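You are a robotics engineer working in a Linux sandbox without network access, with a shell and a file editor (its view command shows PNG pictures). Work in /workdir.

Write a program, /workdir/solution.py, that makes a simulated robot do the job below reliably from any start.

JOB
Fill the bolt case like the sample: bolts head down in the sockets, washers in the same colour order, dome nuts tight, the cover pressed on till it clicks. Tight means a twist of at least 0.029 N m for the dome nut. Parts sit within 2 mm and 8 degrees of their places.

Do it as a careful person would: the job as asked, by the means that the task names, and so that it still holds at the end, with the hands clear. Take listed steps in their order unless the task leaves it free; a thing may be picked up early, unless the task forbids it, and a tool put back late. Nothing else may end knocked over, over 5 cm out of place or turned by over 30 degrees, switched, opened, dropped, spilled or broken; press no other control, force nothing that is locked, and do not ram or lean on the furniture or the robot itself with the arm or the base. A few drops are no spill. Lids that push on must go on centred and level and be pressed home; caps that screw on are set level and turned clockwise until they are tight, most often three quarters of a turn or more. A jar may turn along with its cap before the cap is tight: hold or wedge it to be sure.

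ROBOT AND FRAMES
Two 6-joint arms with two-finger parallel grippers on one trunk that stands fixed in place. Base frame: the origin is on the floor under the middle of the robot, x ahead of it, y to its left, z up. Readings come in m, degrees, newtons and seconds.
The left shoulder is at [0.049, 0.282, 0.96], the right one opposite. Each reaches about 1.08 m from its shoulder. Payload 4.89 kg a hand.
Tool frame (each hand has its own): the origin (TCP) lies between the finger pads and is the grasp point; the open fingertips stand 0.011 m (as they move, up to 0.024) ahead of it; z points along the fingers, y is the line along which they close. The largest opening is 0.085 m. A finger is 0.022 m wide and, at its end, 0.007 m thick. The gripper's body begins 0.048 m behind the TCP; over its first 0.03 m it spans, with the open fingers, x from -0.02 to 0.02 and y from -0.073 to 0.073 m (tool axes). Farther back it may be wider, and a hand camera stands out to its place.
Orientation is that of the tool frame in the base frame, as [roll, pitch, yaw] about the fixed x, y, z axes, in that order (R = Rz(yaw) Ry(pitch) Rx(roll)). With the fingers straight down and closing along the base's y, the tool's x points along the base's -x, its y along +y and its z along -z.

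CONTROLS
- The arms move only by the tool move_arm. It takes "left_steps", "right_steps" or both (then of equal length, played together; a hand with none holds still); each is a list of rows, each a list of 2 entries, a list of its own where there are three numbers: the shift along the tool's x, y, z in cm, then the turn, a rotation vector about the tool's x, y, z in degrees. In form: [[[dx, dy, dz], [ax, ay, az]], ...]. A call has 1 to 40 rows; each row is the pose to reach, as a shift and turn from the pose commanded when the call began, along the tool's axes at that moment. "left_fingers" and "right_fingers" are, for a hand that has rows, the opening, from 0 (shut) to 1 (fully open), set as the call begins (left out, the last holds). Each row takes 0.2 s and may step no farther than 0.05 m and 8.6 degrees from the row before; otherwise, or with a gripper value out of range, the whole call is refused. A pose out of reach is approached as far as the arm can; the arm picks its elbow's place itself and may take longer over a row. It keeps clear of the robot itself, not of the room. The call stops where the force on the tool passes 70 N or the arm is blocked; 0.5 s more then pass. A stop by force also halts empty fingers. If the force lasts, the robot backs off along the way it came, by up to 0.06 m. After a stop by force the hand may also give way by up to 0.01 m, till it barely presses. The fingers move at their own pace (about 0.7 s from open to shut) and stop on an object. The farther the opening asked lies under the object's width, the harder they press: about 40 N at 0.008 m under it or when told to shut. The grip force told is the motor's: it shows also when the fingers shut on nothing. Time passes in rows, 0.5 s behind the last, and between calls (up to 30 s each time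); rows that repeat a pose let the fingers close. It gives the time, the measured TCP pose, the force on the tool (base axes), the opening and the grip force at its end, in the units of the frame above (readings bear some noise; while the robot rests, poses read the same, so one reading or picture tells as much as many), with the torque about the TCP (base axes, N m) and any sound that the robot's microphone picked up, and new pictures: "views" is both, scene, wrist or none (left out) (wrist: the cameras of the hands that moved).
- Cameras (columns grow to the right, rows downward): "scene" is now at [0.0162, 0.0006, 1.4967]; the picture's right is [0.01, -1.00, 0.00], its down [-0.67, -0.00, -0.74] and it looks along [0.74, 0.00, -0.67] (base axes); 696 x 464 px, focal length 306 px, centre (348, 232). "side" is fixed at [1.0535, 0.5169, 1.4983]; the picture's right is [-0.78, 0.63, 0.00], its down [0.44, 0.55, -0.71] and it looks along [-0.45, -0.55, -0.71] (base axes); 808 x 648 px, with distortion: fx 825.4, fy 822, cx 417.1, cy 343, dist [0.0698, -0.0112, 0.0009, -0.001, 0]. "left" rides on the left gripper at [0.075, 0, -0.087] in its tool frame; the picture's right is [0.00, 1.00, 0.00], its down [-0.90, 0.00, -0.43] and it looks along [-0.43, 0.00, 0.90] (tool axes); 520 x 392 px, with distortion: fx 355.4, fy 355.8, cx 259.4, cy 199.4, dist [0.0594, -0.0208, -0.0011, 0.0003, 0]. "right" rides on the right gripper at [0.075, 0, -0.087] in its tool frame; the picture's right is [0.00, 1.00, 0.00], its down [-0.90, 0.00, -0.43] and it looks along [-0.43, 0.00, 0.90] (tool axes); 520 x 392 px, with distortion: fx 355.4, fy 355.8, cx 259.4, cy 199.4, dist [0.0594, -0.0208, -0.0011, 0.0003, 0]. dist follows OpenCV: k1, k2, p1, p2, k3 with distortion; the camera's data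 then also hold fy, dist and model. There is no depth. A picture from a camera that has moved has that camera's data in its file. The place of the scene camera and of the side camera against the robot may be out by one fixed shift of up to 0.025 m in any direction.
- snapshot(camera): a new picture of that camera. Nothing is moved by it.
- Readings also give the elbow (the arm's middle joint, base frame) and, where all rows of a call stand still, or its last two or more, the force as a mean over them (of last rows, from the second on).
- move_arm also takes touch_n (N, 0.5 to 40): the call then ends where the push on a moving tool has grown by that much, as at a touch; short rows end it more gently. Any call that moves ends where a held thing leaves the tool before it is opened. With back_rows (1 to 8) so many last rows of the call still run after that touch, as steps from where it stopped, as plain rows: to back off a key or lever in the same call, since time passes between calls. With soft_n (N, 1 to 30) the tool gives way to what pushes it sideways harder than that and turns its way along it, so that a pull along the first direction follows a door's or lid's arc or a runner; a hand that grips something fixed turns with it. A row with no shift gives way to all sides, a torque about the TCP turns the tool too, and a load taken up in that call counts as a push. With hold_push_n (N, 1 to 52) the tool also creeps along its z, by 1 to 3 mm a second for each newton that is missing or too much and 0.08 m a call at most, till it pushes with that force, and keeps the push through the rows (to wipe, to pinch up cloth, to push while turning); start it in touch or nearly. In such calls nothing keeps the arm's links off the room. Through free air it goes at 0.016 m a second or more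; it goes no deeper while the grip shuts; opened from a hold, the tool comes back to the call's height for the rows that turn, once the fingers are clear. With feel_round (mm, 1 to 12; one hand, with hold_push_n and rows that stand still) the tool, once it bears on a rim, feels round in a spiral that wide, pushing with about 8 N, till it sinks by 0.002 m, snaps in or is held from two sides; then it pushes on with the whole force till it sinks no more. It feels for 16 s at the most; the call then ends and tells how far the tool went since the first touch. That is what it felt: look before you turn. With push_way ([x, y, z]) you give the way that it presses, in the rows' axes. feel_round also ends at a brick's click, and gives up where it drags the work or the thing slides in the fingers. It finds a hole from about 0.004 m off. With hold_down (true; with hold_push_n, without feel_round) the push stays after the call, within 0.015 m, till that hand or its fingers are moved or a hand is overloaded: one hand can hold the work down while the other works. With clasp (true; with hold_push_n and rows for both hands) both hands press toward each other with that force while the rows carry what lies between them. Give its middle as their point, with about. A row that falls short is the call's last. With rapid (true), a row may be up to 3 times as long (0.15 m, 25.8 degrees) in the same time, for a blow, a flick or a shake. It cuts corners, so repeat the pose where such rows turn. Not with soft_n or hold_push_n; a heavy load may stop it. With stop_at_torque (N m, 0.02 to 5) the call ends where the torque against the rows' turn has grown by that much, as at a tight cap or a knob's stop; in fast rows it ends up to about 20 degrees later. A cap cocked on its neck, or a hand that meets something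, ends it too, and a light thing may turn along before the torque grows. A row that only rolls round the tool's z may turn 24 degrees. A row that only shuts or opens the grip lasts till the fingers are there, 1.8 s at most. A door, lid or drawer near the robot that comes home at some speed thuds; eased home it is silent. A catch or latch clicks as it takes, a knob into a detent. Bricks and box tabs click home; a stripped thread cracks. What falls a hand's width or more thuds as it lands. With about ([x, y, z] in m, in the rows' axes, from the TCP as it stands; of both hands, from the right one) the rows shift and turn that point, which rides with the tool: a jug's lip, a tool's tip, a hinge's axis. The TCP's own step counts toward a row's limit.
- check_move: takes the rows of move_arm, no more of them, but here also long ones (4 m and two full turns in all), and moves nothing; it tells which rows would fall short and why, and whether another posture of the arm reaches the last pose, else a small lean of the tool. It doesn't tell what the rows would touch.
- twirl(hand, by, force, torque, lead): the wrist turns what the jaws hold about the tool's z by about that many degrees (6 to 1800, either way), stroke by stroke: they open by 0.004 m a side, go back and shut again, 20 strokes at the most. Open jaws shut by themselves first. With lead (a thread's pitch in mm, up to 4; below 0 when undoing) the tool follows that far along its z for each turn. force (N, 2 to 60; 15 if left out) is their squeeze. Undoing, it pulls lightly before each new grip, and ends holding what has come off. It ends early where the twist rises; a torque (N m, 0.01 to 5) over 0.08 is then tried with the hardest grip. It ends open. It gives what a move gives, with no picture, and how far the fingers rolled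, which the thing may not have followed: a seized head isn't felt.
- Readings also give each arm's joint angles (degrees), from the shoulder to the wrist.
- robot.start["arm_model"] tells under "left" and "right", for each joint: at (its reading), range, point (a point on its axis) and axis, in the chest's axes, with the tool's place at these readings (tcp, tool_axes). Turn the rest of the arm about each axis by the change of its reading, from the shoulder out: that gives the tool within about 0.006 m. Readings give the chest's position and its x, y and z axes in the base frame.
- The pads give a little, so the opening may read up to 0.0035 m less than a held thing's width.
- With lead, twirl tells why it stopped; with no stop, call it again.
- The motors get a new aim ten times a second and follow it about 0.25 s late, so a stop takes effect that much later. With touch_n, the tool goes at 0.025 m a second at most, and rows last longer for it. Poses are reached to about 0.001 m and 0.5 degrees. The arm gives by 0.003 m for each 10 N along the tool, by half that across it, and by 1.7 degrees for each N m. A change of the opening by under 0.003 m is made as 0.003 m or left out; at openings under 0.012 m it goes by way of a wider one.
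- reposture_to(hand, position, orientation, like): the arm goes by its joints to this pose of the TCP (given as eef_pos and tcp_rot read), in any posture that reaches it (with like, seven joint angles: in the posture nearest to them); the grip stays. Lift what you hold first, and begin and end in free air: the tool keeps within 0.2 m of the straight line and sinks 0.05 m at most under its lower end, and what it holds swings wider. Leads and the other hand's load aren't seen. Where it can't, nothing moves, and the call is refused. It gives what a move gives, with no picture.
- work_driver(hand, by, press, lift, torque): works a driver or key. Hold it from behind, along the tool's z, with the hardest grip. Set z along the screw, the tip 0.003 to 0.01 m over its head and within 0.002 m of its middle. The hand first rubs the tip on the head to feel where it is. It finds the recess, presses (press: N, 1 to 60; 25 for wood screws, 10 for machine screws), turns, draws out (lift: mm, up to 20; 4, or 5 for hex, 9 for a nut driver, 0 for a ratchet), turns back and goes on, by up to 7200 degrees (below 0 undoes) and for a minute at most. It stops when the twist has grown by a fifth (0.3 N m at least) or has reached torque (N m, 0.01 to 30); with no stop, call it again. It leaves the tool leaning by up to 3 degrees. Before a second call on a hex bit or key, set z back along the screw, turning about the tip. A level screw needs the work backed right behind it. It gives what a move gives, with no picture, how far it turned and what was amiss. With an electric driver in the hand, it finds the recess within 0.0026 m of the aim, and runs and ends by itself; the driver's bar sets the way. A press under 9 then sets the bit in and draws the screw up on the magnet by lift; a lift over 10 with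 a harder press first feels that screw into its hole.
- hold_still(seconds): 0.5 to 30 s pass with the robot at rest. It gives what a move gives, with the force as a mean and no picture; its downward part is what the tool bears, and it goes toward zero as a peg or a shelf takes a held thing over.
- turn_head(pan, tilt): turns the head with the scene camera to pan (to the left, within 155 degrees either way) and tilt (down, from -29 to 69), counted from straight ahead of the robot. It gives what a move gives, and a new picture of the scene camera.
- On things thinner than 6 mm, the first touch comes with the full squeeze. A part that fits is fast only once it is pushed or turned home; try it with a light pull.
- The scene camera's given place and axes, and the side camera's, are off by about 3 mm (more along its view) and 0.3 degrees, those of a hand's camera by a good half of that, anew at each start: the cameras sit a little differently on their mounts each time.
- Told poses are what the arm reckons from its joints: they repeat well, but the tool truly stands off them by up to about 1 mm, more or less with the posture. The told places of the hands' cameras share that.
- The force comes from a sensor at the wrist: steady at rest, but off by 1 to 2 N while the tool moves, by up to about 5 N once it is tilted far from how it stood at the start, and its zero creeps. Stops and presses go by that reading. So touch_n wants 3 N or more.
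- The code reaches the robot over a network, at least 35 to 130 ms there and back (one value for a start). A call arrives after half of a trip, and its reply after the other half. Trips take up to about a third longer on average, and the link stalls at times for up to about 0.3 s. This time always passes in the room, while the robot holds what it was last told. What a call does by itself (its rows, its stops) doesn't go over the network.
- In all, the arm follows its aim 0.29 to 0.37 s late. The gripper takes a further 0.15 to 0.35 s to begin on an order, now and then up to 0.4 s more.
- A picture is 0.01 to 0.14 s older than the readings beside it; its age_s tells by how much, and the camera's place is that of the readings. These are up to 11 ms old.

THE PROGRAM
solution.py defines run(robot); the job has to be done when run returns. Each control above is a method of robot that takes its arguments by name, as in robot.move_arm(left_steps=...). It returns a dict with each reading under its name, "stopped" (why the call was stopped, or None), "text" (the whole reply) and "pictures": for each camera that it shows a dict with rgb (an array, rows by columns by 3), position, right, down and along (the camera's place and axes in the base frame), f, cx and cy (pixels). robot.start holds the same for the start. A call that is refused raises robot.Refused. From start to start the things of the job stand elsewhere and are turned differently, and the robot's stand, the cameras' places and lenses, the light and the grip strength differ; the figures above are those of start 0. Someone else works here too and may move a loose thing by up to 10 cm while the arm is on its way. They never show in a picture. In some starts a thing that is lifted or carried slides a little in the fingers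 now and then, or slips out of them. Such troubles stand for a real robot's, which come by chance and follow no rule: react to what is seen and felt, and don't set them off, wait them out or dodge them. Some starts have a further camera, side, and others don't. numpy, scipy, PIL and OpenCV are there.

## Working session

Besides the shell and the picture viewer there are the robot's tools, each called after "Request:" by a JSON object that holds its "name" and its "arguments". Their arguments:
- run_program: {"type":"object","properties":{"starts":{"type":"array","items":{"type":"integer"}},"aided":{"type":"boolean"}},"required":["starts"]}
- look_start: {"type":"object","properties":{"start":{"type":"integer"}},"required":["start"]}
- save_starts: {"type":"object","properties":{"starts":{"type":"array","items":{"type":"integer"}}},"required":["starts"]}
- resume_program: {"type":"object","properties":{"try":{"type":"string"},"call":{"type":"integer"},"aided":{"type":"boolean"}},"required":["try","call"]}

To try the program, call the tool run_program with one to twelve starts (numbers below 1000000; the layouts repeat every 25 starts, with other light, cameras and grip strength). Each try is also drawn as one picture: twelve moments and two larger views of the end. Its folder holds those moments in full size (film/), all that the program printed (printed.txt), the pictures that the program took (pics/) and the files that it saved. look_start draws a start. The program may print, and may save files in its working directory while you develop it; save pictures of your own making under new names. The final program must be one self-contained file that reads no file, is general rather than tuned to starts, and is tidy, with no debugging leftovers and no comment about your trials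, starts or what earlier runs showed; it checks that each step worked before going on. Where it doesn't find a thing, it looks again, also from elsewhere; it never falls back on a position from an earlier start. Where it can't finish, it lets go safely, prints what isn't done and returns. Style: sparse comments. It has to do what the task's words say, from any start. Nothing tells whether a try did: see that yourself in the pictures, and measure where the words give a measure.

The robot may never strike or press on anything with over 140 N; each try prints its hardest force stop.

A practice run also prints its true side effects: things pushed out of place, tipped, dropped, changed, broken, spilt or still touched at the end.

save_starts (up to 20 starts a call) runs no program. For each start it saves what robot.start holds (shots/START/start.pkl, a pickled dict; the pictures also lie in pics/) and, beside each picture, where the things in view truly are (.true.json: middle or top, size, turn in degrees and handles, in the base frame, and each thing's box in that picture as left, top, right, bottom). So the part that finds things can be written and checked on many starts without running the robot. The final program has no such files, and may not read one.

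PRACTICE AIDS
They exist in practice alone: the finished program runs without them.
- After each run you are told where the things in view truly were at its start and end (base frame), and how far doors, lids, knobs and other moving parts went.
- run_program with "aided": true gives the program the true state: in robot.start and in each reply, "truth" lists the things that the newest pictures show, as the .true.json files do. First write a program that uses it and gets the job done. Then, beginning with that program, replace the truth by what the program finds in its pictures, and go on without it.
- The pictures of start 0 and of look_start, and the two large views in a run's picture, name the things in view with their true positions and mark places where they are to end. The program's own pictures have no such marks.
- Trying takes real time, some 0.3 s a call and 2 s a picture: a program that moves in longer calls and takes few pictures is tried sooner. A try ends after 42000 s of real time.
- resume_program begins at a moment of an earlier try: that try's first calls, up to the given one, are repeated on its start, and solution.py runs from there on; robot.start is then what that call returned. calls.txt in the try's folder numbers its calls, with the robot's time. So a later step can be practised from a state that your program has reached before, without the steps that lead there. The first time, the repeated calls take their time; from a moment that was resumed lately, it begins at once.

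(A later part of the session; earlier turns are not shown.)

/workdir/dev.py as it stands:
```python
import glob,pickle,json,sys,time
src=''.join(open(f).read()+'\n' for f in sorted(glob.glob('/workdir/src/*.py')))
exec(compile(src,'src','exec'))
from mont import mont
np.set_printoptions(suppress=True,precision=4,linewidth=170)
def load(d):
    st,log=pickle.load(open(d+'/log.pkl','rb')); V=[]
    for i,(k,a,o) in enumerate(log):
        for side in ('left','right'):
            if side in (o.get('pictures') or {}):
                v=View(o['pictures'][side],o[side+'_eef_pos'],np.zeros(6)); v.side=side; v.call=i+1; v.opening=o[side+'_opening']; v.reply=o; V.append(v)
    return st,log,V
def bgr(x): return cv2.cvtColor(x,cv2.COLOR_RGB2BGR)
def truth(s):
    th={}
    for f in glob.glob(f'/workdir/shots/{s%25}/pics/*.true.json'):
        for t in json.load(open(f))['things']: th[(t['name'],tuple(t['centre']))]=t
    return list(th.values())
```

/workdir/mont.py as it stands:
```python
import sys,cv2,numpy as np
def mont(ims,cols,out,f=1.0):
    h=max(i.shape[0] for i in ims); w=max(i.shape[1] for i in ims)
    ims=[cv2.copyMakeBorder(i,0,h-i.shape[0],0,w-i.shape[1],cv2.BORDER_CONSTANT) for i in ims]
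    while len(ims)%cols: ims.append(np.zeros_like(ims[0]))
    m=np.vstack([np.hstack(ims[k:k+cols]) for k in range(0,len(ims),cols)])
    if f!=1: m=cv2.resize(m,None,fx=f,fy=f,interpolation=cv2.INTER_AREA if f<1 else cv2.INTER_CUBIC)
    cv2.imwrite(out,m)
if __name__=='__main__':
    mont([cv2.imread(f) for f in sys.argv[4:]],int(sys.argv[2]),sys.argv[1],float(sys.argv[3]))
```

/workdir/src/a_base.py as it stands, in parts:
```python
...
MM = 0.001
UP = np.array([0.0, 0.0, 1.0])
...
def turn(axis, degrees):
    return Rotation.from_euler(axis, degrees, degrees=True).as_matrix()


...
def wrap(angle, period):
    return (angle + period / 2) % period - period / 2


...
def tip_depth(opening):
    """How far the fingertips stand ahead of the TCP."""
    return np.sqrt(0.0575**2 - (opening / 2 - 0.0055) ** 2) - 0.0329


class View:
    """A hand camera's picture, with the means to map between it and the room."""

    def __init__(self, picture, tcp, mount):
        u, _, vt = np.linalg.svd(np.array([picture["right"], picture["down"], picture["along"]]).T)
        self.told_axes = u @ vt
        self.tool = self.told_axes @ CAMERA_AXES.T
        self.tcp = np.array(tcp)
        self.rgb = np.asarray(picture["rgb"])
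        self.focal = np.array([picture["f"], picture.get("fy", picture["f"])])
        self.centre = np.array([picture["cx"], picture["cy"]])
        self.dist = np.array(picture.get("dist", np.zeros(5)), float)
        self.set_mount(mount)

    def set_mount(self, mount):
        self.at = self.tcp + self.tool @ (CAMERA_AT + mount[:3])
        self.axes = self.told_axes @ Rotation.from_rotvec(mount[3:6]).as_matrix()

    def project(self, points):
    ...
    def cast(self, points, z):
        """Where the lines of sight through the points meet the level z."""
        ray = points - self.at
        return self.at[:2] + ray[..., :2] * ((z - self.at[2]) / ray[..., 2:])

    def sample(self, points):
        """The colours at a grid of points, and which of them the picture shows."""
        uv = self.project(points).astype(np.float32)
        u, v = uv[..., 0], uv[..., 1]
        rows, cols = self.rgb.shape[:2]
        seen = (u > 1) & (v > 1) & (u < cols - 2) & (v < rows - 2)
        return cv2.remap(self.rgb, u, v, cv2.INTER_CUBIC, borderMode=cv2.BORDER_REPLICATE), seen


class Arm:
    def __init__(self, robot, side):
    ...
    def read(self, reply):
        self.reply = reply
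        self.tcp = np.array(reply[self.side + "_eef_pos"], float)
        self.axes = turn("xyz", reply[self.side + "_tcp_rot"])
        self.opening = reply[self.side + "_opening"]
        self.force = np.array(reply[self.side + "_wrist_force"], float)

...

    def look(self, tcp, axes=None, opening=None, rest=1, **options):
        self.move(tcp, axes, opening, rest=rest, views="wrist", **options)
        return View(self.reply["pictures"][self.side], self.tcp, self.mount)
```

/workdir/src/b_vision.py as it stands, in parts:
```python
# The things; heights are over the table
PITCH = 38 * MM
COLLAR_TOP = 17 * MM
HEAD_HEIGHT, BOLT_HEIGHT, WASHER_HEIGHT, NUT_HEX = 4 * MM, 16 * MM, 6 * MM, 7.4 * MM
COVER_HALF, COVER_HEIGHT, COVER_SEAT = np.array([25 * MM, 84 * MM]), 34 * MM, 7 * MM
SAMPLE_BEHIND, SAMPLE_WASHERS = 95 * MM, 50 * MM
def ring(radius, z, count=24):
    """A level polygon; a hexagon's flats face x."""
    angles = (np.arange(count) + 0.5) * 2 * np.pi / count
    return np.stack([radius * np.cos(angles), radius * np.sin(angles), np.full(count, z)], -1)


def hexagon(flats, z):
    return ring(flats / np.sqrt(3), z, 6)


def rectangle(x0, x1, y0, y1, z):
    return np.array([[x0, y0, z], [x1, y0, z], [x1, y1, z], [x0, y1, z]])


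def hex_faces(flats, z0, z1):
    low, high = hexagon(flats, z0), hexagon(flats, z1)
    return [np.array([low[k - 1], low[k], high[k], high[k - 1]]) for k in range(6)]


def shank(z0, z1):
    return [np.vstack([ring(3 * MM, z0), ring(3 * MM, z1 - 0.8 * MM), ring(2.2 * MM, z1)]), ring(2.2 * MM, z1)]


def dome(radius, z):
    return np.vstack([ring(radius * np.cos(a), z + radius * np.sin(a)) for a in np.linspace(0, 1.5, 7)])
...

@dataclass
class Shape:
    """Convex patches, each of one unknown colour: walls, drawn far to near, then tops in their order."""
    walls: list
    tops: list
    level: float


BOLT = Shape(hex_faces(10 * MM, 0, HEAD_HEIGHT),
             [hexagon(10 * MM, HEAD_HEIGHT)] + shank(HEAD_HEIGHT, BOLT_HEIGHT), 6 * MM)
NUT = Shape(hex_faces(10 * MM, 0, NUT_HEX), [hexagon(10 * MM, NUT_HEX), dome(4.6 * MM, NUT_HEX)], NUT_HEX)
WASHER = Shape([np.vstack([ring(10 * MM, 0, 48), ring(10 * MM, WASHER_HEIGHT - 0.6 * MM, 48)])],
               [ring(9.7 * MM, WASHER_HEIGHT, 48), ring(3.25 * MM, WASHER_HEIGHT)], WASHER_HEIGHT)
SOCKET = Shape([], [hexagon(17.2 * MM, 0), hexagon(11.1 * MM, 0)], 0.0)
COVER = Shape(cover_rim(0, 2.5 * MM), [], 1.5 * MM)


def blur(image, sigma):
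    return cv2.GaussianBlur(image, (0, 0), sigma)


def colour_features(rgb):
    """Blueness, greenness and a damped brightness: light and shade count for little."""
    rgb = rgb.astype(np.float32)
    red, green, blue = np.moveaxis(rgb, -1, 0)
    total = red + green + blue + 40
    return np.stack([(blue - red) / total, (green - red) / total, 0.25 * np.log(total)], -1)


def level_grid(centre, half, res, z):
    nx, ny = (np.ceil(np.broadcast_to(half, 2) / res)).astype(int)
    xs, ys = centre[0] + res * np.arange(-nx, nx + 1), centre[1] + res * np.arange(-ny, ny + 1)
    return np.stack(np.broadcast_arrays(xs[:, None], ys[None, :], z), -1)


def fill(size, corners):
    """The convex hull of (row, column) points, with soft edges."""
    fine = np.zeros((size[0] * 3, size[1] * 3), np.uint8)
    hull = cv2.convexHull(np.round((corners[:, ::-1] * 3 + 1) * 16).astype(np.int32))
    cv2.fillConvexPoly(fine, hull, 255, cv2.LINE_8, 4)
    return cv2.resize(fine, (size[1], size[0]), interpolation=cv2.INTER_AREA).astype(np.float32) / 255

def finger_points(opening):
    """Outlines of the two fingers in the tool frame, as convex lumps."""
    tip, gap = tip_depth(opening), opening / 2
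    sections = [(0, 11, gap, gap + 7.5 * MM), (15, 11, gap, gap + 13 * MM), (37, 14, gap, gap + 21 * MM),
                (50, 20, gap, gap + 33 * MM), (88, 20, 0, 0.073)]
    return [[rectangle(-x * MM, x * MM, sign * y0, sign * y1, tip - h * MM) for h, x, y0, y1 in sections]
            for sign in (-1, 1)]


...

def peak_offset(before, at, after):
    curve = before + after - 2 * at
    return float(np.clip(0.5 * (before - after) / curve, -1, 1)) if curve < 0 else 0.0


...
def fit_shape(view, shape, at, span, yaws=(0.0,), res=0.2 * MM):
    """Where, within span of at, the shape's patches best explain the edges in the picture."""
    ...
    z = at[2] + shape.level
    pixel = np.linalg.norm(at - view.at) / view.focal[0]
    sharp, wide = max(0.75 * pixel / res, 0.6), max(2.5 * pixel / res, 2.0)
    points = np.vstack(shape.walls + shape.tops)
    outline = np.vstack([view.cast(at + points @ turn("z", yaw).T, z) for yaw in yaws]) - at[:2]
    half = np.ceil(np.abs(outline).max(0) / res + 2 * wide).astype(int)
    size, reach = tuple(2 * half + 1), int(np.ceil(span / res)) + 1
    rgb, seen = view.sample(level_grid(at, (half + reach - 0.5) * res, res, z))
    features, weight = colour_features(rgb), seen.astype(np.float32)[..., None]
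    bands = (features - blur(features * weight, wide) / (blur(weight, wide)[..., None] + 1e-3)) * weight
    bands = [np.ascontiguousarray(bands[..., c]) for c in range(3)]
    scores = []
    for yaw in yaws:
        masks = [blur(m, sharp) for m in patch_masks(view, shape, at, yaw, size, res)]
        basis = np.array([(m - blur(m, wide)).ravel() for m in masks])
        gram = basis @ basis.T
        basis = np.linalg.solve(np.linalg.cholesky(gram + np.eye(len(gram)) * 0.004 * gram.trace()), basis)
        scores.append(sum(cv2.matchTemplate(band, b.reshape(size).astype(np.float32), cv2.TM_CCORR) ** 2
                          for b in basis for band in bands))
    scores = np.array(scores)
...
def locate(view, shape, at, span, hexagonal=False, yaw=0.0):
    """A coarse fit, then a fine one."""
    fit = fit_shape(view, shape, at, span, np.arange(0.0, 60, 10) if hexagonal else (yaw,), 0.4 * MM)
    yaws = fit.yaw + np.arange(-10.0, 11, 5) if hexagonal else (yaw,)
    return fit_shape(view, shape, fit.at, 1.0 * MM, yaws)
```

```bash
cd /workdir; python3 - <<'E'
import re
s=open('src/a_base.py').read()
s=s.replace('''    def __init__(self, picture, tcp, mount):''','''    def __init__(self, picture, tcp, opening, mount):''')
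s=s.replace('''        self.tcp = np.array(tcp)
''','''        self.tcp, self.opening = np.array(tcp), opening
''')
s=s.replace('''    def sample(self, points):
        """The colours at a grid of points, and which of them the picture shows."""
        uv = self.project(points).astype(np.float32)
        u, v = uv[..., 0], uv[..., 1]
        rows, cols = self.rgb.shape[:2]
        seen = (u > 1) & (v > 1) & (u < cols - 2) & (v < rows - 2)
        return cv2.remap(self.rgb, u, v, cv2.INTER_CUBIC, borderMode=cv2.BORDER_REPLICATE), seen
''','''    def clear_of_fingers(self, margin):
        hidden = np.zeros(self.rgb.shape[:2], np.uint8)
        for sections in finger_sections(self.opening):
            for pair in zip(sections[:3], sections[1:4]):
                uv = self.project(self.tcp + np.vstack(pair) @ self.tool.T)
                cv2.fillConvexPoly(hidden, cv2.convexHull(np.round(uv).astype(np.int32)), 1)
        return 1 - cv2.dilate(hidden, np.ones((2 * margin + 1,) * 2, np.uint8))

    def sample(self, points, margin=3):
        """The colours at a grid of points, and which of them the picture shows."""
        uv = self.project(points).astype(np.float32)
        rgb = cv2.remap(self.rgb, uv, None, cv2.INTER_CUBIC, borderMode=cv2.BORDER_REPLICATE)
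        return rgb, cv2.remap(self.clear_of_fingers(margin), uv, None, cv2.INTER_NEAREST) > 0
''')
s=s.replace('''class View:''','''def rectangle(x0, x1, y0, y1, z):
    return np.array([[x0, y0, z], [x1, y0, z], [x1, y1, z], [x0, y1, z]])


def finger_sections(opening):
    """Cross-sections of each finger in the tool frame, from the tip back to the gripper's body."""
    tip, gap = tip_depth(opening), opening / 2
    sections = [(0, 11, gap, gap + 7.5 * MM), (15, 11, gap, gap + 13 * MM), (37, 14, gap, gap + 21 * MM),
                (50, 20, gap, gap + 33 * MM), (88, 20, 0, 0.07)]
    return [[rectangle(-x * MM, x * MM, sign * y0, sign * y1, tip - h * MM) for h, x, y0, y1 in sections]
            for sign in (-1, 1)]


class View:''')
s=s.replace('def look(self, tcp, axes=None, opening=None, rest=1, **options):','def look(self, tcp, axes=None, opening=None, rest=2, **options):')
s=s.replace('self.tcp, self.mount)','self.tcp, self.opening, self.mount)')
open('src/a_base.py','w').write(s)
s=open('src/b_vision.py').read()
a=s.index('def finger_points'); b=s.index('def peak_offset'); s=s[:a]+s[b:]
a=s.index('def rectangle'); b=s.index('def hex_faces'); s=s[:a]+s[b:]
s=s.replace('''COVER = Shape(''','''TRAY = Shape([], [rectangle(-34 * MM, 34 * MM, -110 * MM, 110 * MM, 3 * MM),
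                  rectangle(-25 * MM, 25 * MM, -83 * MM, 83 * MM, 11 * MM)]
             + [top + [0, y, COLLAR_TOP] for y in SOCKET_YS for top in SOCKET_TOPS], 10 * MM)
COVER = Shape(''')
s=s.replace('''SOCKET = Shape([], [hexagon(17.2 * MM, 0), hexagon(11.1 * MM, 0)], 0.0)''','''SOCKET_TOPS = [hexagon(flats * MM, 0) @ turn("z", 30) for flats in (17.2, 11.1)]
SOCKET = Shape([], SOCKET_TOPS, 0.0)''')
s=s.replace("PITCH = 38 * MM","SOCKET_YS = 38 * MM * np.array([-1.5, -0.5, 0.5, 1.5])")
s=s.replace('''    features, weight = colour_features(rgb), seen.astype(np.float32)[..., None]
    bands = (features - blur(features * weight, wide) / (blur(weight, wide)[..., None] + 1e-3)) * weight
    bands = [np.ascontiguousarray(bands[..., c]) for c in range(3)]
''','''    bands = [high_pass(feature, seen, wide) for feature in cv2.split(colour_features(rgb))]
''')
s=s.replace('''def colour_features''','''def high_pass(image, seen, sigma):
    weight = seen.astype(np.float32)
    return (image - blur(image * weight, sigma) / (blur(weight, sigma) + 1e-3)) * weight


def erode(mask, radius):
    return cv2.erode(mask.astype(np.uint8), np.ones((2 * int(radius) + 1,) * 2, np.uint8)) > 0


def colour_features''')
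open('src/b_vision.py','w').write(s)
s=open('dev.py').read().replace("o[side+'_eef_pos'],np.zeros(6))","o[side+'_eef_pos'],o[side+'_opening'],np.zeros(6))"); open('dev.py','w').write(s)
E
cat > src/c_survey.py <<'E'


def table_height(views, centre):
    """The level at which two pictures agree best."""
    levels, agreement = np.arange(0.6, 0.93, 3 * MM), []
    for z in levels:
        samples = [view.sample(level_grid(centre, (0.14, 0.2), 2 * MM, z), 12) for view in views]
        both = samples[0][1] & samples[1][1]
        a, b = (high_pass(colour_features(rgb)[..., 0], both, 3) for rgb, _ in samples)
        agreement.append((a * b).sum() / np.sqrt((a * a).sum() * (b * b).sum() + 1e-9))
    return float(levels[np.argmax(agreement)])


def table_colour(view, centre, z):
    rgb, seen = view.sample(level_grid(centre, (0.12, 0.25), 2 * MM, z), 12)
    colours = colour_features(rgb)[seen][:, :2]
    counts, blue, green = np.histogram2d(*colours.T, bins=40, range=[[-1, 1], [-1, 1]])
    i, j = np.unravel_index(blur(counts, 1).argmax(), counts.shape)
    near = np.linalg.norm(colours - [blue[i] + 0.025, green[j] + 0.025], axis=1) < 0.15
    return np.median(colours[near], axis=0)


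def calibrate(views, centre, z, wood):
    """The camera's place on its mount and the table's height, by making the grain agree between pictures."""
    state = np.append(views[0].mount, z)
    prior = np.diag(1 / np.array([2, 2, 2, 4, 4, 4, 100]) ** 2) / MM**2
    for res in np.array([2, 2, 1.2, 1.2, 0.7, 0.7, 0.45, 0.45]) * MM:
        grid = level_grid(centre, 0.085, res, state[6])
        grains, masks, moves = [], [], []
        for view in views:
            rgb, seen = view.sample(grid, 12)
            features = colour_features(rgb)
            plain = np.linalg.norm(blur(features, 1)[..., :2] - wood, axis=-1) < 0.22
            mask = erode(seen, 2) & erode(plain, 3 * MM / res + 1)
            grain = high_pass(blur(features[..., 2], 1.2), mask, 4)
            grains.append(grain / np.sqrt(blur(grain**2, 8) + 1e-5))
            masks.append(erode(mask, 3))
        grains, masks = np.array(grains), np.array(masks)
        mean = (grains * masks).sum(0) / np.maximum(masks.sum(0), 1)
        slope = np.stack(np.gradient(mean, res), -1)
        used = masks.sum(0) >= 3
        points, slope, weight = grid[used], slope[used], masks[:, used].astype(float)
        for view in views:
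            at, axes, columns = view.at, view.axes, []
            for nudge in np.eye(7) * 1e-5:
                view.set_mount(state[:6] + nudge[:6])
                rays = (points + UP * nudge[6] - view.at) @ view.axes @ axes.T
                view.set_mount(state[:6])
                columns.append(((view.cast(at + rays, state[6]) - points[:, :2]) * slope).sum(1) / 1e-5)
            moves.append(np.stack(columns, -1))
        moves, error = np.array(moves), grains[:, used] - mean[used]
        moves -= (moves * weight[..., None]).sum(0) / weight.sum(0)[:, None]
        weight /= 1 + error**2
        weight *= len(views) / ((weight * (slope**2).sum(1)).sum() * (0.1 * MM) ** 2)
        moves, error, weight = moves.reshape(-1, 7), error.ravel(), weight.ravel()
        pull = prior @ np.append(state[:6], 0) + moves.T @ (weight * error)
        state = state - np.linalg.solve(prior + moves.T @ (moves * weight[:, None]), pull)
        for view in views:
            view.set_mount(state[:6])
    mismatch = np.average(error**2, weights=weight > 0)
    return state[:6], state[6], mismatch
E
sed -i 's/    def set_mount(self, mount):/    def set_mount(self, mount):\n        self.mount = mount/' src/a_base.py
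cat > t2.py <<'E'
from dev import *
log=pickle.load(open('runs/004_start0/log.pkl','rb'))
for h in ('right','left'):
    for idx in ([0,1,2,3,4,6,7,8,9,10],[1,2,3,4,5,7,10],[0,1,2,3,4,7,16],[0,2,4,7,9,11]):
        L=[o for o in log if h in o['pictures']]
        V=[View(L[i]['pictures'][h],L[i][h+'_eef_pos'],0.085,np.zeros(6)) for i in idx]
        t=time.time()
        w=table_colour(V[0],[.8,0],.8); m,z,q=calibrate(V,[0.79,-0.005],0.804,w)
        v=V[0]; v.set_mount(m); P=v.tcp+v.tool@[0,0,0.03]; uv=v.project(P); v.set_mount(m*0)
        print(h,w,m[:3]*1000,np.degrees(m[3:]),z,q,uv-v.project(P),time.time()-t)
for d in sorted(glob.glob('runs/006*')):
    st,log,V=load(d); t=time.time(); z=table_height(V,[0.8,0]); print(d,z,table_colour(V[0],[.8,0],z),table_colour(V[1],[.8,0],z),time.time()-t)
    for v in V:
        t=time.time();f=fit_shape(v,TRAY,[.8,0,.8],0.2,np.arange(-8,9,4.),0.0012); print('  ',f.at,f.yaw,f.share,time.time()-t)
E
python3 t2.py
```

```text
right [-0.4141 -0.1755] [-1.0064  0.6506  0.9819] [-0.0131  0.25    0.1899] 0.8003277761692474 0.07645084764134391 [-3.1006 -0.9085] 1.3216917514801025
right [-0.4195 -0.1719] [-0.821   0.6444  0.8299] [-0.0112  0.2664  0.1221] 0.800038087206384 0.07126516196840327 [-3.2352 -0.7035] 0.8207783699035645
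right [-0.4141 -0.1755] [-1.3782  0.7399  0.9927] [0.071  0.2451 0.117 ] 0.800388591202825 0.07416923119968924 [-3.3628 -1.1901] 0.7953524589538574
right [-0.4141 -0.1755] [-1.0663  0.771   0.7679] [0.0323 0.2183 0.2168] 0.8001425004717949 0.0770181435563953 [-3.1959 -1.0548] 0.6602511405944824
left [-0.4041 -0.1696] [ 0.3053  0.5626 -1.9954] [-0.0821 -0.0785  0.1067] 0.7998953948210069 0.14223383208753115 [-0.8646 -2.6223] 1.2855677604675293
left [-0.4014 -0.1622] [-0.1978  0.6285 -0.6232] [-0.069  -0.1022  0.1488] 0.7998548860495577 0.1270211071244129 [-0.8687 -1.7385] 0.784137487411499
left [-0.4041 -0.1696] [ 0.281   0.2561 -1.3468] [-0.0769 -0.0161  0.1469] 0.799318294762771 0.12376643998489353 [-0.4433 -1.749 ] 0.7854032516479492
left [-0.4041 -0.1696] [ 0.4067  0.264  -1.3772] [-0.0922  0.0055  0.0183] 0.7992887764486518 0.1330448113977684 [-0.6943 -1.6156] 0.6695873737335205
runs/006_start11 0.8070000000000002 [-0.3964 -0.1538] [-0.3668 -0.1527] 0.46053266525268555
   [0.8067 0.0467 0.8   ] 0.16580861806869507 0.23455685 0.2983133792877197
   [0.8061 0.04   0.8   ] -0.026491820812225342 0.2014939 0.2940518856048584
runs/006_start13 0.8040000000000002 [-0.4281 -0.1883] [-0.409  -0.1822] 0.45821070671081543
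   [0.7822 0.0804 0.8   ] 8.0 0.27329138 0.2846238613128662
   [ 0.8479 -0.1057  0.8   ] 0.016320044174790382 0.24429896 0.29562950134277344
runs/006_start15 0.8040000000000002 [-0.4257 -0.1684] [-0.4    -0.1652] 0.4805026054382324
   [0.6297 0.0946 0.8   ] 8.0 0.27672666 0.2849392890930176
   [ 0.7492 -0.1078  0.8   ] -0.05004509165883064 0.28788775 0.2909243106842041
runs/006_start17 0.8070000000000002 [-0.4363 -0.1856] [-0.0345 -0.0368] 0.4743213653564453
   [0.8115 0.0826 0.8   ] -3.8197745978832245 0.21091852 0.2885725498199463
   [0.8153 0.0759 0.8   ] -3.4459171295166016 0.12766348 0.29737234115600586
runs/006_start18 0.8040000000000002 [-0.4133 -0.1677] [ 0.0088 -0.0111] 0.4636554718017578
   [0.8851 0.0396 0.8   ] -8.0 0.22179897 0.28447985649108887
   [ 0.813  -0.0356  0.8   ] -2.902146100997925 0.25167683 0.2953648567199707
runs/006_start19 0.8040000000000002 [-0.4023 -0.1538] [-0.4122 -0.171 ] 0.46544528007507324
   [0.7387 0.1092 0.8   ] -8.0 0.30038536 0.29918885231018066
   [ 0.7494 -0.0557  0.8   ] 0.012698148377239704 0.33811247 0.2994968891143799
runs/006_start3 0.8070000000000002 [-0.4301 -0.1811] [-0.3639 -0.1537] 0.4519164562225342
   [0.8506 0.095  0.8   ] 0.04641786217689514 0.19196442 0.2827880382537842
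   [ 0.9523 -0.1105  0.8   ] 1.7588133811950684 0.25491259 0.28692626953125
runs/006_start5 0.8910000000000002 [-0.4055 -0.1623] [-0.4037 -0.1696] 0.45760416984558105
   [0.7941 0.168  0.8   ] 8.0 0.33098662 0.29316163063049316
   [ 0.74   -0.0159  0.8   ] -0.043536748737096786 0.32262963 0.2970137596130371
```

```bash
cd /workdir; python3 - <<'E'
s=open('src/b_vision.py').read()
a=s.index('TRAY = Shape'); b=s.index('COVER = Shape'); s=s[:a]+s[b:]
s=s.replace('''SOCKET_TOPS = [hexagon(flats * MM, 0) @ turn("z", 30) for flats in (17.2, 11.1)]
SOCKET = Shape([], SOCKET_TOPS, 0.0)''','''SOCKET = Shape([], [hexagon(flats * MM, 0) @ turn("z", 30) for flats in (17.2, 11.1)], 0.0)''')
open('src/b_vision.py','w').write(s)
s=open('src/c_survey.py').read()
s=s.replace('''"""The camera's place on its mount and the table's height, by making the grain agree between pictures."""''','''"""The camera's place on its mount, by making the table's grain agree between pictures."""''')
s=s.replace("4, 4, 4, 100]","4, 4, 4, 0.1]").replace("np.append(state[:6], 0)","(state - np.append(np.zeros(6), z))")
s=s.replace("return state[:6], state[6], mismatch","return state[:6], mismatch")
s+='''

@dataclass
class Block:
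    """An upright box or, with no corners, a cylinder; at is the middle of its foot."""
    at: np.ndarray
    yaw: float
    half: np.ndarray
    height: float
    rounding: float = 0.0

    def distance(self, points):
        local = (points - self.at) @ turn("z", self.yaw)
        side = np.linalg.norm(np.maximum(np.abs(local[..., :2]) - self.half, 0), axis=-1) - self.rounding
        return np.hypot(np.maximum(side, 0), np.maximum(local[..., 2] - self.height, 0))

    def hides(self, view, points, margin):
        x, y = self.half + self.rounding + margin
        corners = np.vstack([rectangle(-x, x, -y, y, 0), rectangle(-x, x, -y, y, self.height)])
        outline = view.cast(self.at + corners @ turn("z", self.yaw).T, points[0, 2])
        hull = cv2.convexHull((outline / MM).astype(np.float32))
        return np.array([cv2.pointPolygonTest(hull, tuple(p[:2] / MM), False) >= 0 for p in points])


def best_row(score, grid, yaws):
    """The place and yaw at which four spots, spaced like the sockets, score best together."""
    res = grid[1, 0, 0] - grid[0, 0, 0]
    best = (-np.inf, None, 0.0)
    for yaw in yaws:
        steps = [turn("z", yaw)[:2, 1] * y / res for y in SOCKET_YS]
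        spots = np.array([cv2.warpAffine(score, np.float32([[1, 0, -dy], [0, 1, -dx]]), score.shape[::-1])
                          for dx, dy in steps])
        total = (spots.mean(0) + spots.min(0)) / 2
        if total.max() > best[0]:
            best = (total.max(), grid.reshape(-1, 3)[total.argmax()], float(yaw))
    return best


def annulus(inner, outer, size, res):
    radius = np.linalg.norm(level_grid((0, 0), size, res, 0.0), axis=-1)
    return ((radius >= inner) & (radius <= outer)).astype(np.float32)


def find_tray(view, z):
    """The middle of the row of light collars on the dark tray, and its yaw."""
    res = 0.8 * MM
    grid = level_grid(view.at[:2] + [0.19, 0], (0.22, 0.3), res, z + COLLAR_TOP)
    rgb, seen = view.sample(grid)
    features = colour_features(rgb)
    collar = blur(annulus(5.8 * MM, 9 * MM, 10.5 * MM, res), 1)
    padded = np.pad(features[..., 2], len(collar) // 2, mode="edge")
    score = cv2.matchTemplate(padded, collar, cv2.TM_CCOEFF_NORMED)
    grey = np.linalg.norm(blur(features[..., :2], 6), axis=-1) < 0.2
    quality, at, yaw = best_row(blur(score * grey * erode(seen, 10), 1), grid, np.arange(-30, 30.1, 1))
    return (at - UP * COLLAR_TOP, yaw) if quality > 0.35 else None


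def hue(rgb):
    red, green, blue = np.asarray(rgb, float)
    return np.degrees(np.arctan2(np.sqrt(3) * (green - blue), 2 * red - green - blue))


def ring_colour(view, centre, radii):
    rgb, seen = view.sample(centre + np.array([ring(r, 0) for r in radii]))
    return rgb[seen].astype(float)


def read_sample(view, expected, yaw):
    """The sample's place and the hues of its washers, in the order of the sockets."""
    res = 0.6 * MM
    grid = level_grid(expected, (0.05, 0.13), res, expected[2] + SAMPLE_WASHERS)
    rgb, seen = view.sample(grid)
    chroma = blur(colour_features(rgb)[..., :2], 1)
    inside, outside = annulus(6.5 * MM, 9 * MM, 16 * MM, res), annulus(12 * MM, 15 * MM, 16 * MM, res)
    inside, outside = (cv2.filter2D(chroma, -1, kernel / kernel.sum()) for kernel in (inside, outside))
    score = (np.linalg.norm(inside - outside, axis=-1) - np.linalg.norm(outside, axis=-1) / 2) * erode(seen, 5)
    quality, at, yaw = best_row(score, grid, yaw + np.arange(-6, 6.1, 2))
    hues = []
    for y in SOCKET_YS:
        colours = ring_colour(view, at + turn("z", yaw)[:, 1] * y, (7 * MM, 8 * MM, 9 * MM))
        if quality < 0.03 or len(colours) < 30:
            return None
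        vivid = np.ptp(colours, axis=1)
        hues.append(hue(np.median(colours[vivid >= np.median(vivid)], axis=0)))
    return at - UP * SAMPLE_WASHERS, hues


def strangeness(view, grid, wood):
    """How far each place's colour is from the table's, and where the picture shows it."""
    rgb, seen = view.sample(grid, 10)
    return np.linalg.norm(colour_features(rgb)[..., :2] - wood, axis=-1), seen


def disc(radius):
    return cv2.getStructuringElement(cv2.MORPH_ELLIPSE, (2 * int(radius) + 1,) * 2)


def find_cover(view, centre, half, z, wood, fixtures):
    """The rim of the clear cover: a thin line all round a rectangle."""
    res = 1.2 * MM
    grid = level_grid(centre, half, res, z + COVER.level)
    odd, seen = strangeness(view, grid, wood)
    for block in fixtures:
        seen &= block.distance(grid) > 2 * MM
    line = cv2.morphologyEx(blur(odd, 0.6), cv2.MORPH_TOPHAT, disc(3))
    line = blur(np.minimum(line, 0.2) * erode(seen, 1), 0.8)
    x, y = COVER_HALF - 1.1 * MM
    sides = [np.linspace([s * x, -y], [s * x, y], 30) for s in (-1, 1)]
    sides += [np.linspace([-x, s * y], [x, s * y], 12) for s in (-1, 1)]
    pad = int(0.09 / res)
    padded, (rows, cols) = np.pad(line, pad), line.shape
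    best = (0.0, None, 0.0)
    for yaw in np.arange(-90, 90, 1.5):
        means = [sum(padded[i:i + rows, j:j + cols] for i, j in pad + np.round(
            side @ turn("z", yaw)[:2, :2].T / res).astype(int)) / len(side) for side in sides]
        total = np.prod(means, axis=0) ** 0.25
        if total.max() > best[0]:
            best = (total.max(), grid.reshape(-1, 3)[total.argmax()] - UP * COVER.level, yaw)
    if best[0] < 0.05:
        return None
    fit = fit_shape(view, COVER, best[1], 3 * MM, best[2] + np.arange(-1.5, 1.6, 0.5), 0.45 * MM)
    fit.energy = best[0]
    return fit


@dataclass(eq=False)
class Part:
    kind: str
    at: np.ndarray
    yaw: float
    share: float
    range: float
    hue: float = 0.0

    def block(self):
        if self.kind == "cover":
            return Block(self.at, self.yaw, COVER_HALF, COVER_HEIGHT)
        radius, height = (10 * MM, WASHER_HEIGHT) if self.kind == "washer" else (6 * MM, BOLT_HEIGHT)
        return Block(self.at, 0.0, np.zeros(2), height, radius)


SHAPES = {"bolt": BOLT, "nut": NUT, "washer": WASHER, "cover": COVER}


def identify(view, at, span, kinds):
    """The kind of part that fits best near at."""
    fits = {kind: locate(view, SHAPES[kind], at, span, kind != "washer") for kind in kinds}
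    kind = max(fits, key=lambda k: fits[k].share)
    fit = fits[kind]
    part = Part(kind, fit.at, fit.yaw, fit.share, np.linalg.norm(fit.at - view.at))
    if kind == "washer":
        colours = ring_colour(view, fit.at + UP * WASHER_HEIGHT, (5.5 * MM, 7.5 * MM))
        part.hue = hue(np.median(colours, axis=0)) if len(colours) else 0.0
    return part


def find_parts(view, centre, half, z, wood, fixtures):
    """The bolts, nuts and washers that stand free on the table."""
    res = 1.0 * MM
    grid = level_grid(centre, np.add(half, 0.025), res, z + 6 * MM)
    odd, seen = strangeness(view, grid, wood)
    odd = blur(odd * seen, 1)
    raised = odd - cv2.morphologyEx(odd, cv2.MORPH_OPEN, disc(14))
    blobs = blur(cv2.morphologyEx(cv2.morphologyEx(raised, cv2.MORPH_CLOSE, disc(4)), cv2.MORPH_OPEN, disc(2)), 3)
    around = annulus(15 * MM, 18 * MM, 18 * MM, res)
    bare = cv2.filter2D(((odd < 0.25) & seen).astype(np.float32), -1, around / around.sum())
    peaks = (blobs == cv2.dilate(blobs, disc(10))) & (blobs > 0.1) & (bare > 0.5) & erode(seen, 9)
    peaks &= (np.abs(grid[..., :2] - centre[:2]) <= half).all(-1)
    spots, parts = grid[peaks], []
    for block in fixtures:
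        spots = spots[~block.hides(view, spots, 0.0)] if len(spots) else spots
    for spot in spots:
        colour = np.median(ring_colour(view, spot, (3 * MM, 4.5 * MM, 6 * MM)), axis=0)
        odd_hue = abs(wrap(hue(colour) - hue(wood_rgb(wood)), 360)) > 18
        kinds = ["washer"] if odd_hue and np.ptp(colour) > 0.45 * colour.max() else ["bolt", "nut"]
        part = identify(view, spot - UP * 6 * MM, 4 * MM, kinds)
        if part.share > 0.35 and all(np.linalg.norm(part.at - other.at) > 8 * MM for other in parts):
            parts.append(part)
    return parts


def wood_rgb(wood):
    return np.array([0.0, wood[1], wood[0]])
'''
open('src/c_survey.py','w').write(s)
E
cat > t2.py <<'E'
from dev import *
for d in sorted(glob.glob('runs/006*')):
    st,log,V=load(d); s=int(d.split('start')[1]); T=truth(s); z=0.803
    t=time.time(); tr=[find_tray(v,z) for v in V]; print(s,tr,round(time.time()-t,2))
    tr=[x for x in tr if x]
    if not tr: continue
    at,yaw=tr[0]; wood=table_colour(V[0],at,z)
    fix=[Block(at,yaw,np.array([.034,.11]),.017),Block(at+[.095,0,0],yaw,np.array([.028,.09]),.068)]
    for v in V:
        t=time.time(); sm=read_sample(v,at+[.095,0,0],yaw); c=find_cover(v,at+[-.03,.08,0],(.2,.42),z,wood,fix); t1=time.time()
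        P=find_parts(v,at+[-.02,.08,0],(.17,.4),z,wood,fix); t2=time.time()
        print('  ',sm and (sm[0],np.round(sm[1])),c and (c.at,round(c.yaw,1),round(c.share,2),round(c.energy,3)),'%.1f %.1f'%(t1-t,t2-t1))
        o=[]
        for p in P:
            q=min(T,key=lambda t:np.linalg.norm(t['centre'][:2]-p.at[:2])); dd=np.linalg.norm(q['centre'][:2]-p.at[:2])
            o.append('%s%s%.2f'%(p.kind[0],('' if p.kind in q['name'] else '!') if dd<.006 else '?%s'%p.at[:2].round(3),p.share)+(':%s%.0f'%(q['name'][0],p.hue) if p.kind=='washer' else ''))
        print('      ',*o)
E
python3 t2.py
```

```text
11 [None, None] 0.64
13 [None, (array([ 0.8461, -0.1415,  0.803 ]), 0.0)] 0.61
   None (array([0.8448, 0.0528, 0.803 ]), np.float64(-70.6), np.float32(0.72), np.float32(0.098)) 1.0 4.9
       n0.86 n?[0.764 0.047]0.48 w0.90:b-138 n?[0.782 0.009]0.35 b0.92 n?[0.808 0.062]0.39 w0.76:r1 n?[0.825 0.068]0.39 b0.91 w?[0.903 0.195]0.76:p-89 n?[0.907 0.102]0.44 w?[0.959 0.097]0.72:g139 b?[0.984 0.251]0.41
   (array([ 0.9357, -0.1055,  0.803 ]), array([ 145.,  -97.,   -2., -136.])) None 0.7 4.4
       b0.93 n0.86 b?[0.76  0.042]0.47 n0.81 n0.82 n?[0.777 0.006]0.45 n0.82 n?[0.794 0.006]0.39
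15 [None, (array([ 0.7468, -0.1072,  0.803 ]), 0.0)] 0.62
   None None 0.7 3.6
       w0.90:g141 n?[0.644 0.001]0.43 n0.90 b0.93 b?[0.684 0.007]0.50 b?[ 0.688 -0.009]0.44 b0.94 w0.89:b-139 w0.87:p-87 b0.91 b?[0.883 0.251]0.41
   None (array([ 0.6665, -0.0787,  0.803 ]), np.float64(3.0), np.float32(0.75), np.float32(0.089)) 1.0 4.7
       n0.86 n0.85 n0.83 b?[ 0.649 -0.16 ]0.41 n?[0.654 0.005]0.36 w0.85:r2 w?[0.723 0.047]0.82:b-138 n0.89 b0.91 b?[0.838 0.064]0.90
17 [(array([0.8951, 0.1326, 0.803 ]), 0.0), None] 0.62
   (array([0.9853, 0.0972, 0.803 ]), array([ 144.,  -97.,    1., -139.])) (array([0.816, 0.08 , 0.803]), np.float64(-2.4), np.float32(0.71), np.float32(0.103)) 0.9 4.7
       b0.87 b?[0.8   0.164]0.49 w0.63:r1 n0.90 b?[0.833 0.162]0.47 w0.76:p-90 w0.78:g141 b0.81
   None None 0.7 2.5
       n?[0.797 0.062]0.38 b?[0.793 0.001]0.45 n0.70
18 [None, (array([ 0.8939, -0.1463,  0.803 ]), -2.0)] 0.67
   None None 0.8 4.4
       n?[ 0.789 -0.045]0.39 n?[0.799 0.049]0.46 w?[0.859 0.199]0.60:r1 b?[0.864 0.162]0.91 w?[0.898 0.093]0.81:b-137 w?[0.93  0.152]0.76:p-94 b?[1.029 0.248]0.41
   (array([ 0.9853, -0.1097,  0.803 ]), array([ 142.,  -94.,    0., -138.])) (array([ 0.8175, -0.0323,  0.803 ]), np.float64(-3.1), np.float32(0.76), np.float32(0.115)) 1.0 5.5
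       b0.92 n?[ 0.793 -0.11 ]0.45 n?[ 0.79  -0.058]0.38 b?[0.796 0.045]0.44 n0.82 n0.86 n0.79 b?[ 0.947 -0.248]0.89
19 [None, (array([ 0.7474, -0.056 ,  0.803 ]), 0.0)] 0.6
   None None 0.7 3.1
       n?[0.649 0.026]0.48 n!0.93 n?[0.663 0.026]0.38 w0.90:g146 b?[0.689 0.029]0.46 n?[0.693 0.015]0.40 w0.91:b-138 b0.91 b0.91 w0.77:p-97
   (array([ 0.7962, -0.0866,  0.803 ]), array([30., 11.,  4., 27.])) (array([ 0.6642, -0.0555,  0.803 ]), np.float64(-1.4), np.float32(0.69), np.float32(0.128)) 0.9 4.8
       w0.72:r1 b?[ 0.641 -0.136]0.39 b?[ 0.641 -0.04 ]0.38 b?[ 0.642 -0.01 ]0.40 b?[ 0.689 -0.129]0.47 n!0.95 n0.84 n0.90 n0.86 n0.89 b?[ 0.896 -0.148]0.48
3 [(array([0.8482, 0.1322, 0.803 ]), 0.0), None] 0.62
   None (array([0.7531, 0.0995, 0.803 ]), np.float64(-7.2), np.float32(0.78), np.float32(0.12)) 1.0 5.4
       n?[0.727 0.058]0.38 n?[0.734 0.109]0.39 w0.82:p-84 n?[0.737 0.136]0.37 n?[0.739 0.149]0.37 b?[0.743 0.18 ]0.37 n?[0.778 0.081]0.35 n0.89 w0.63:r1 b0.84 b0.81
   None None 0.8 3.6
       n?[0.726 0.022]0.44 b?[0.765 0.016]0.42 n0.83 n0.81 n0.78 b0.90 n0.73
5 [None, None] 0.66
```

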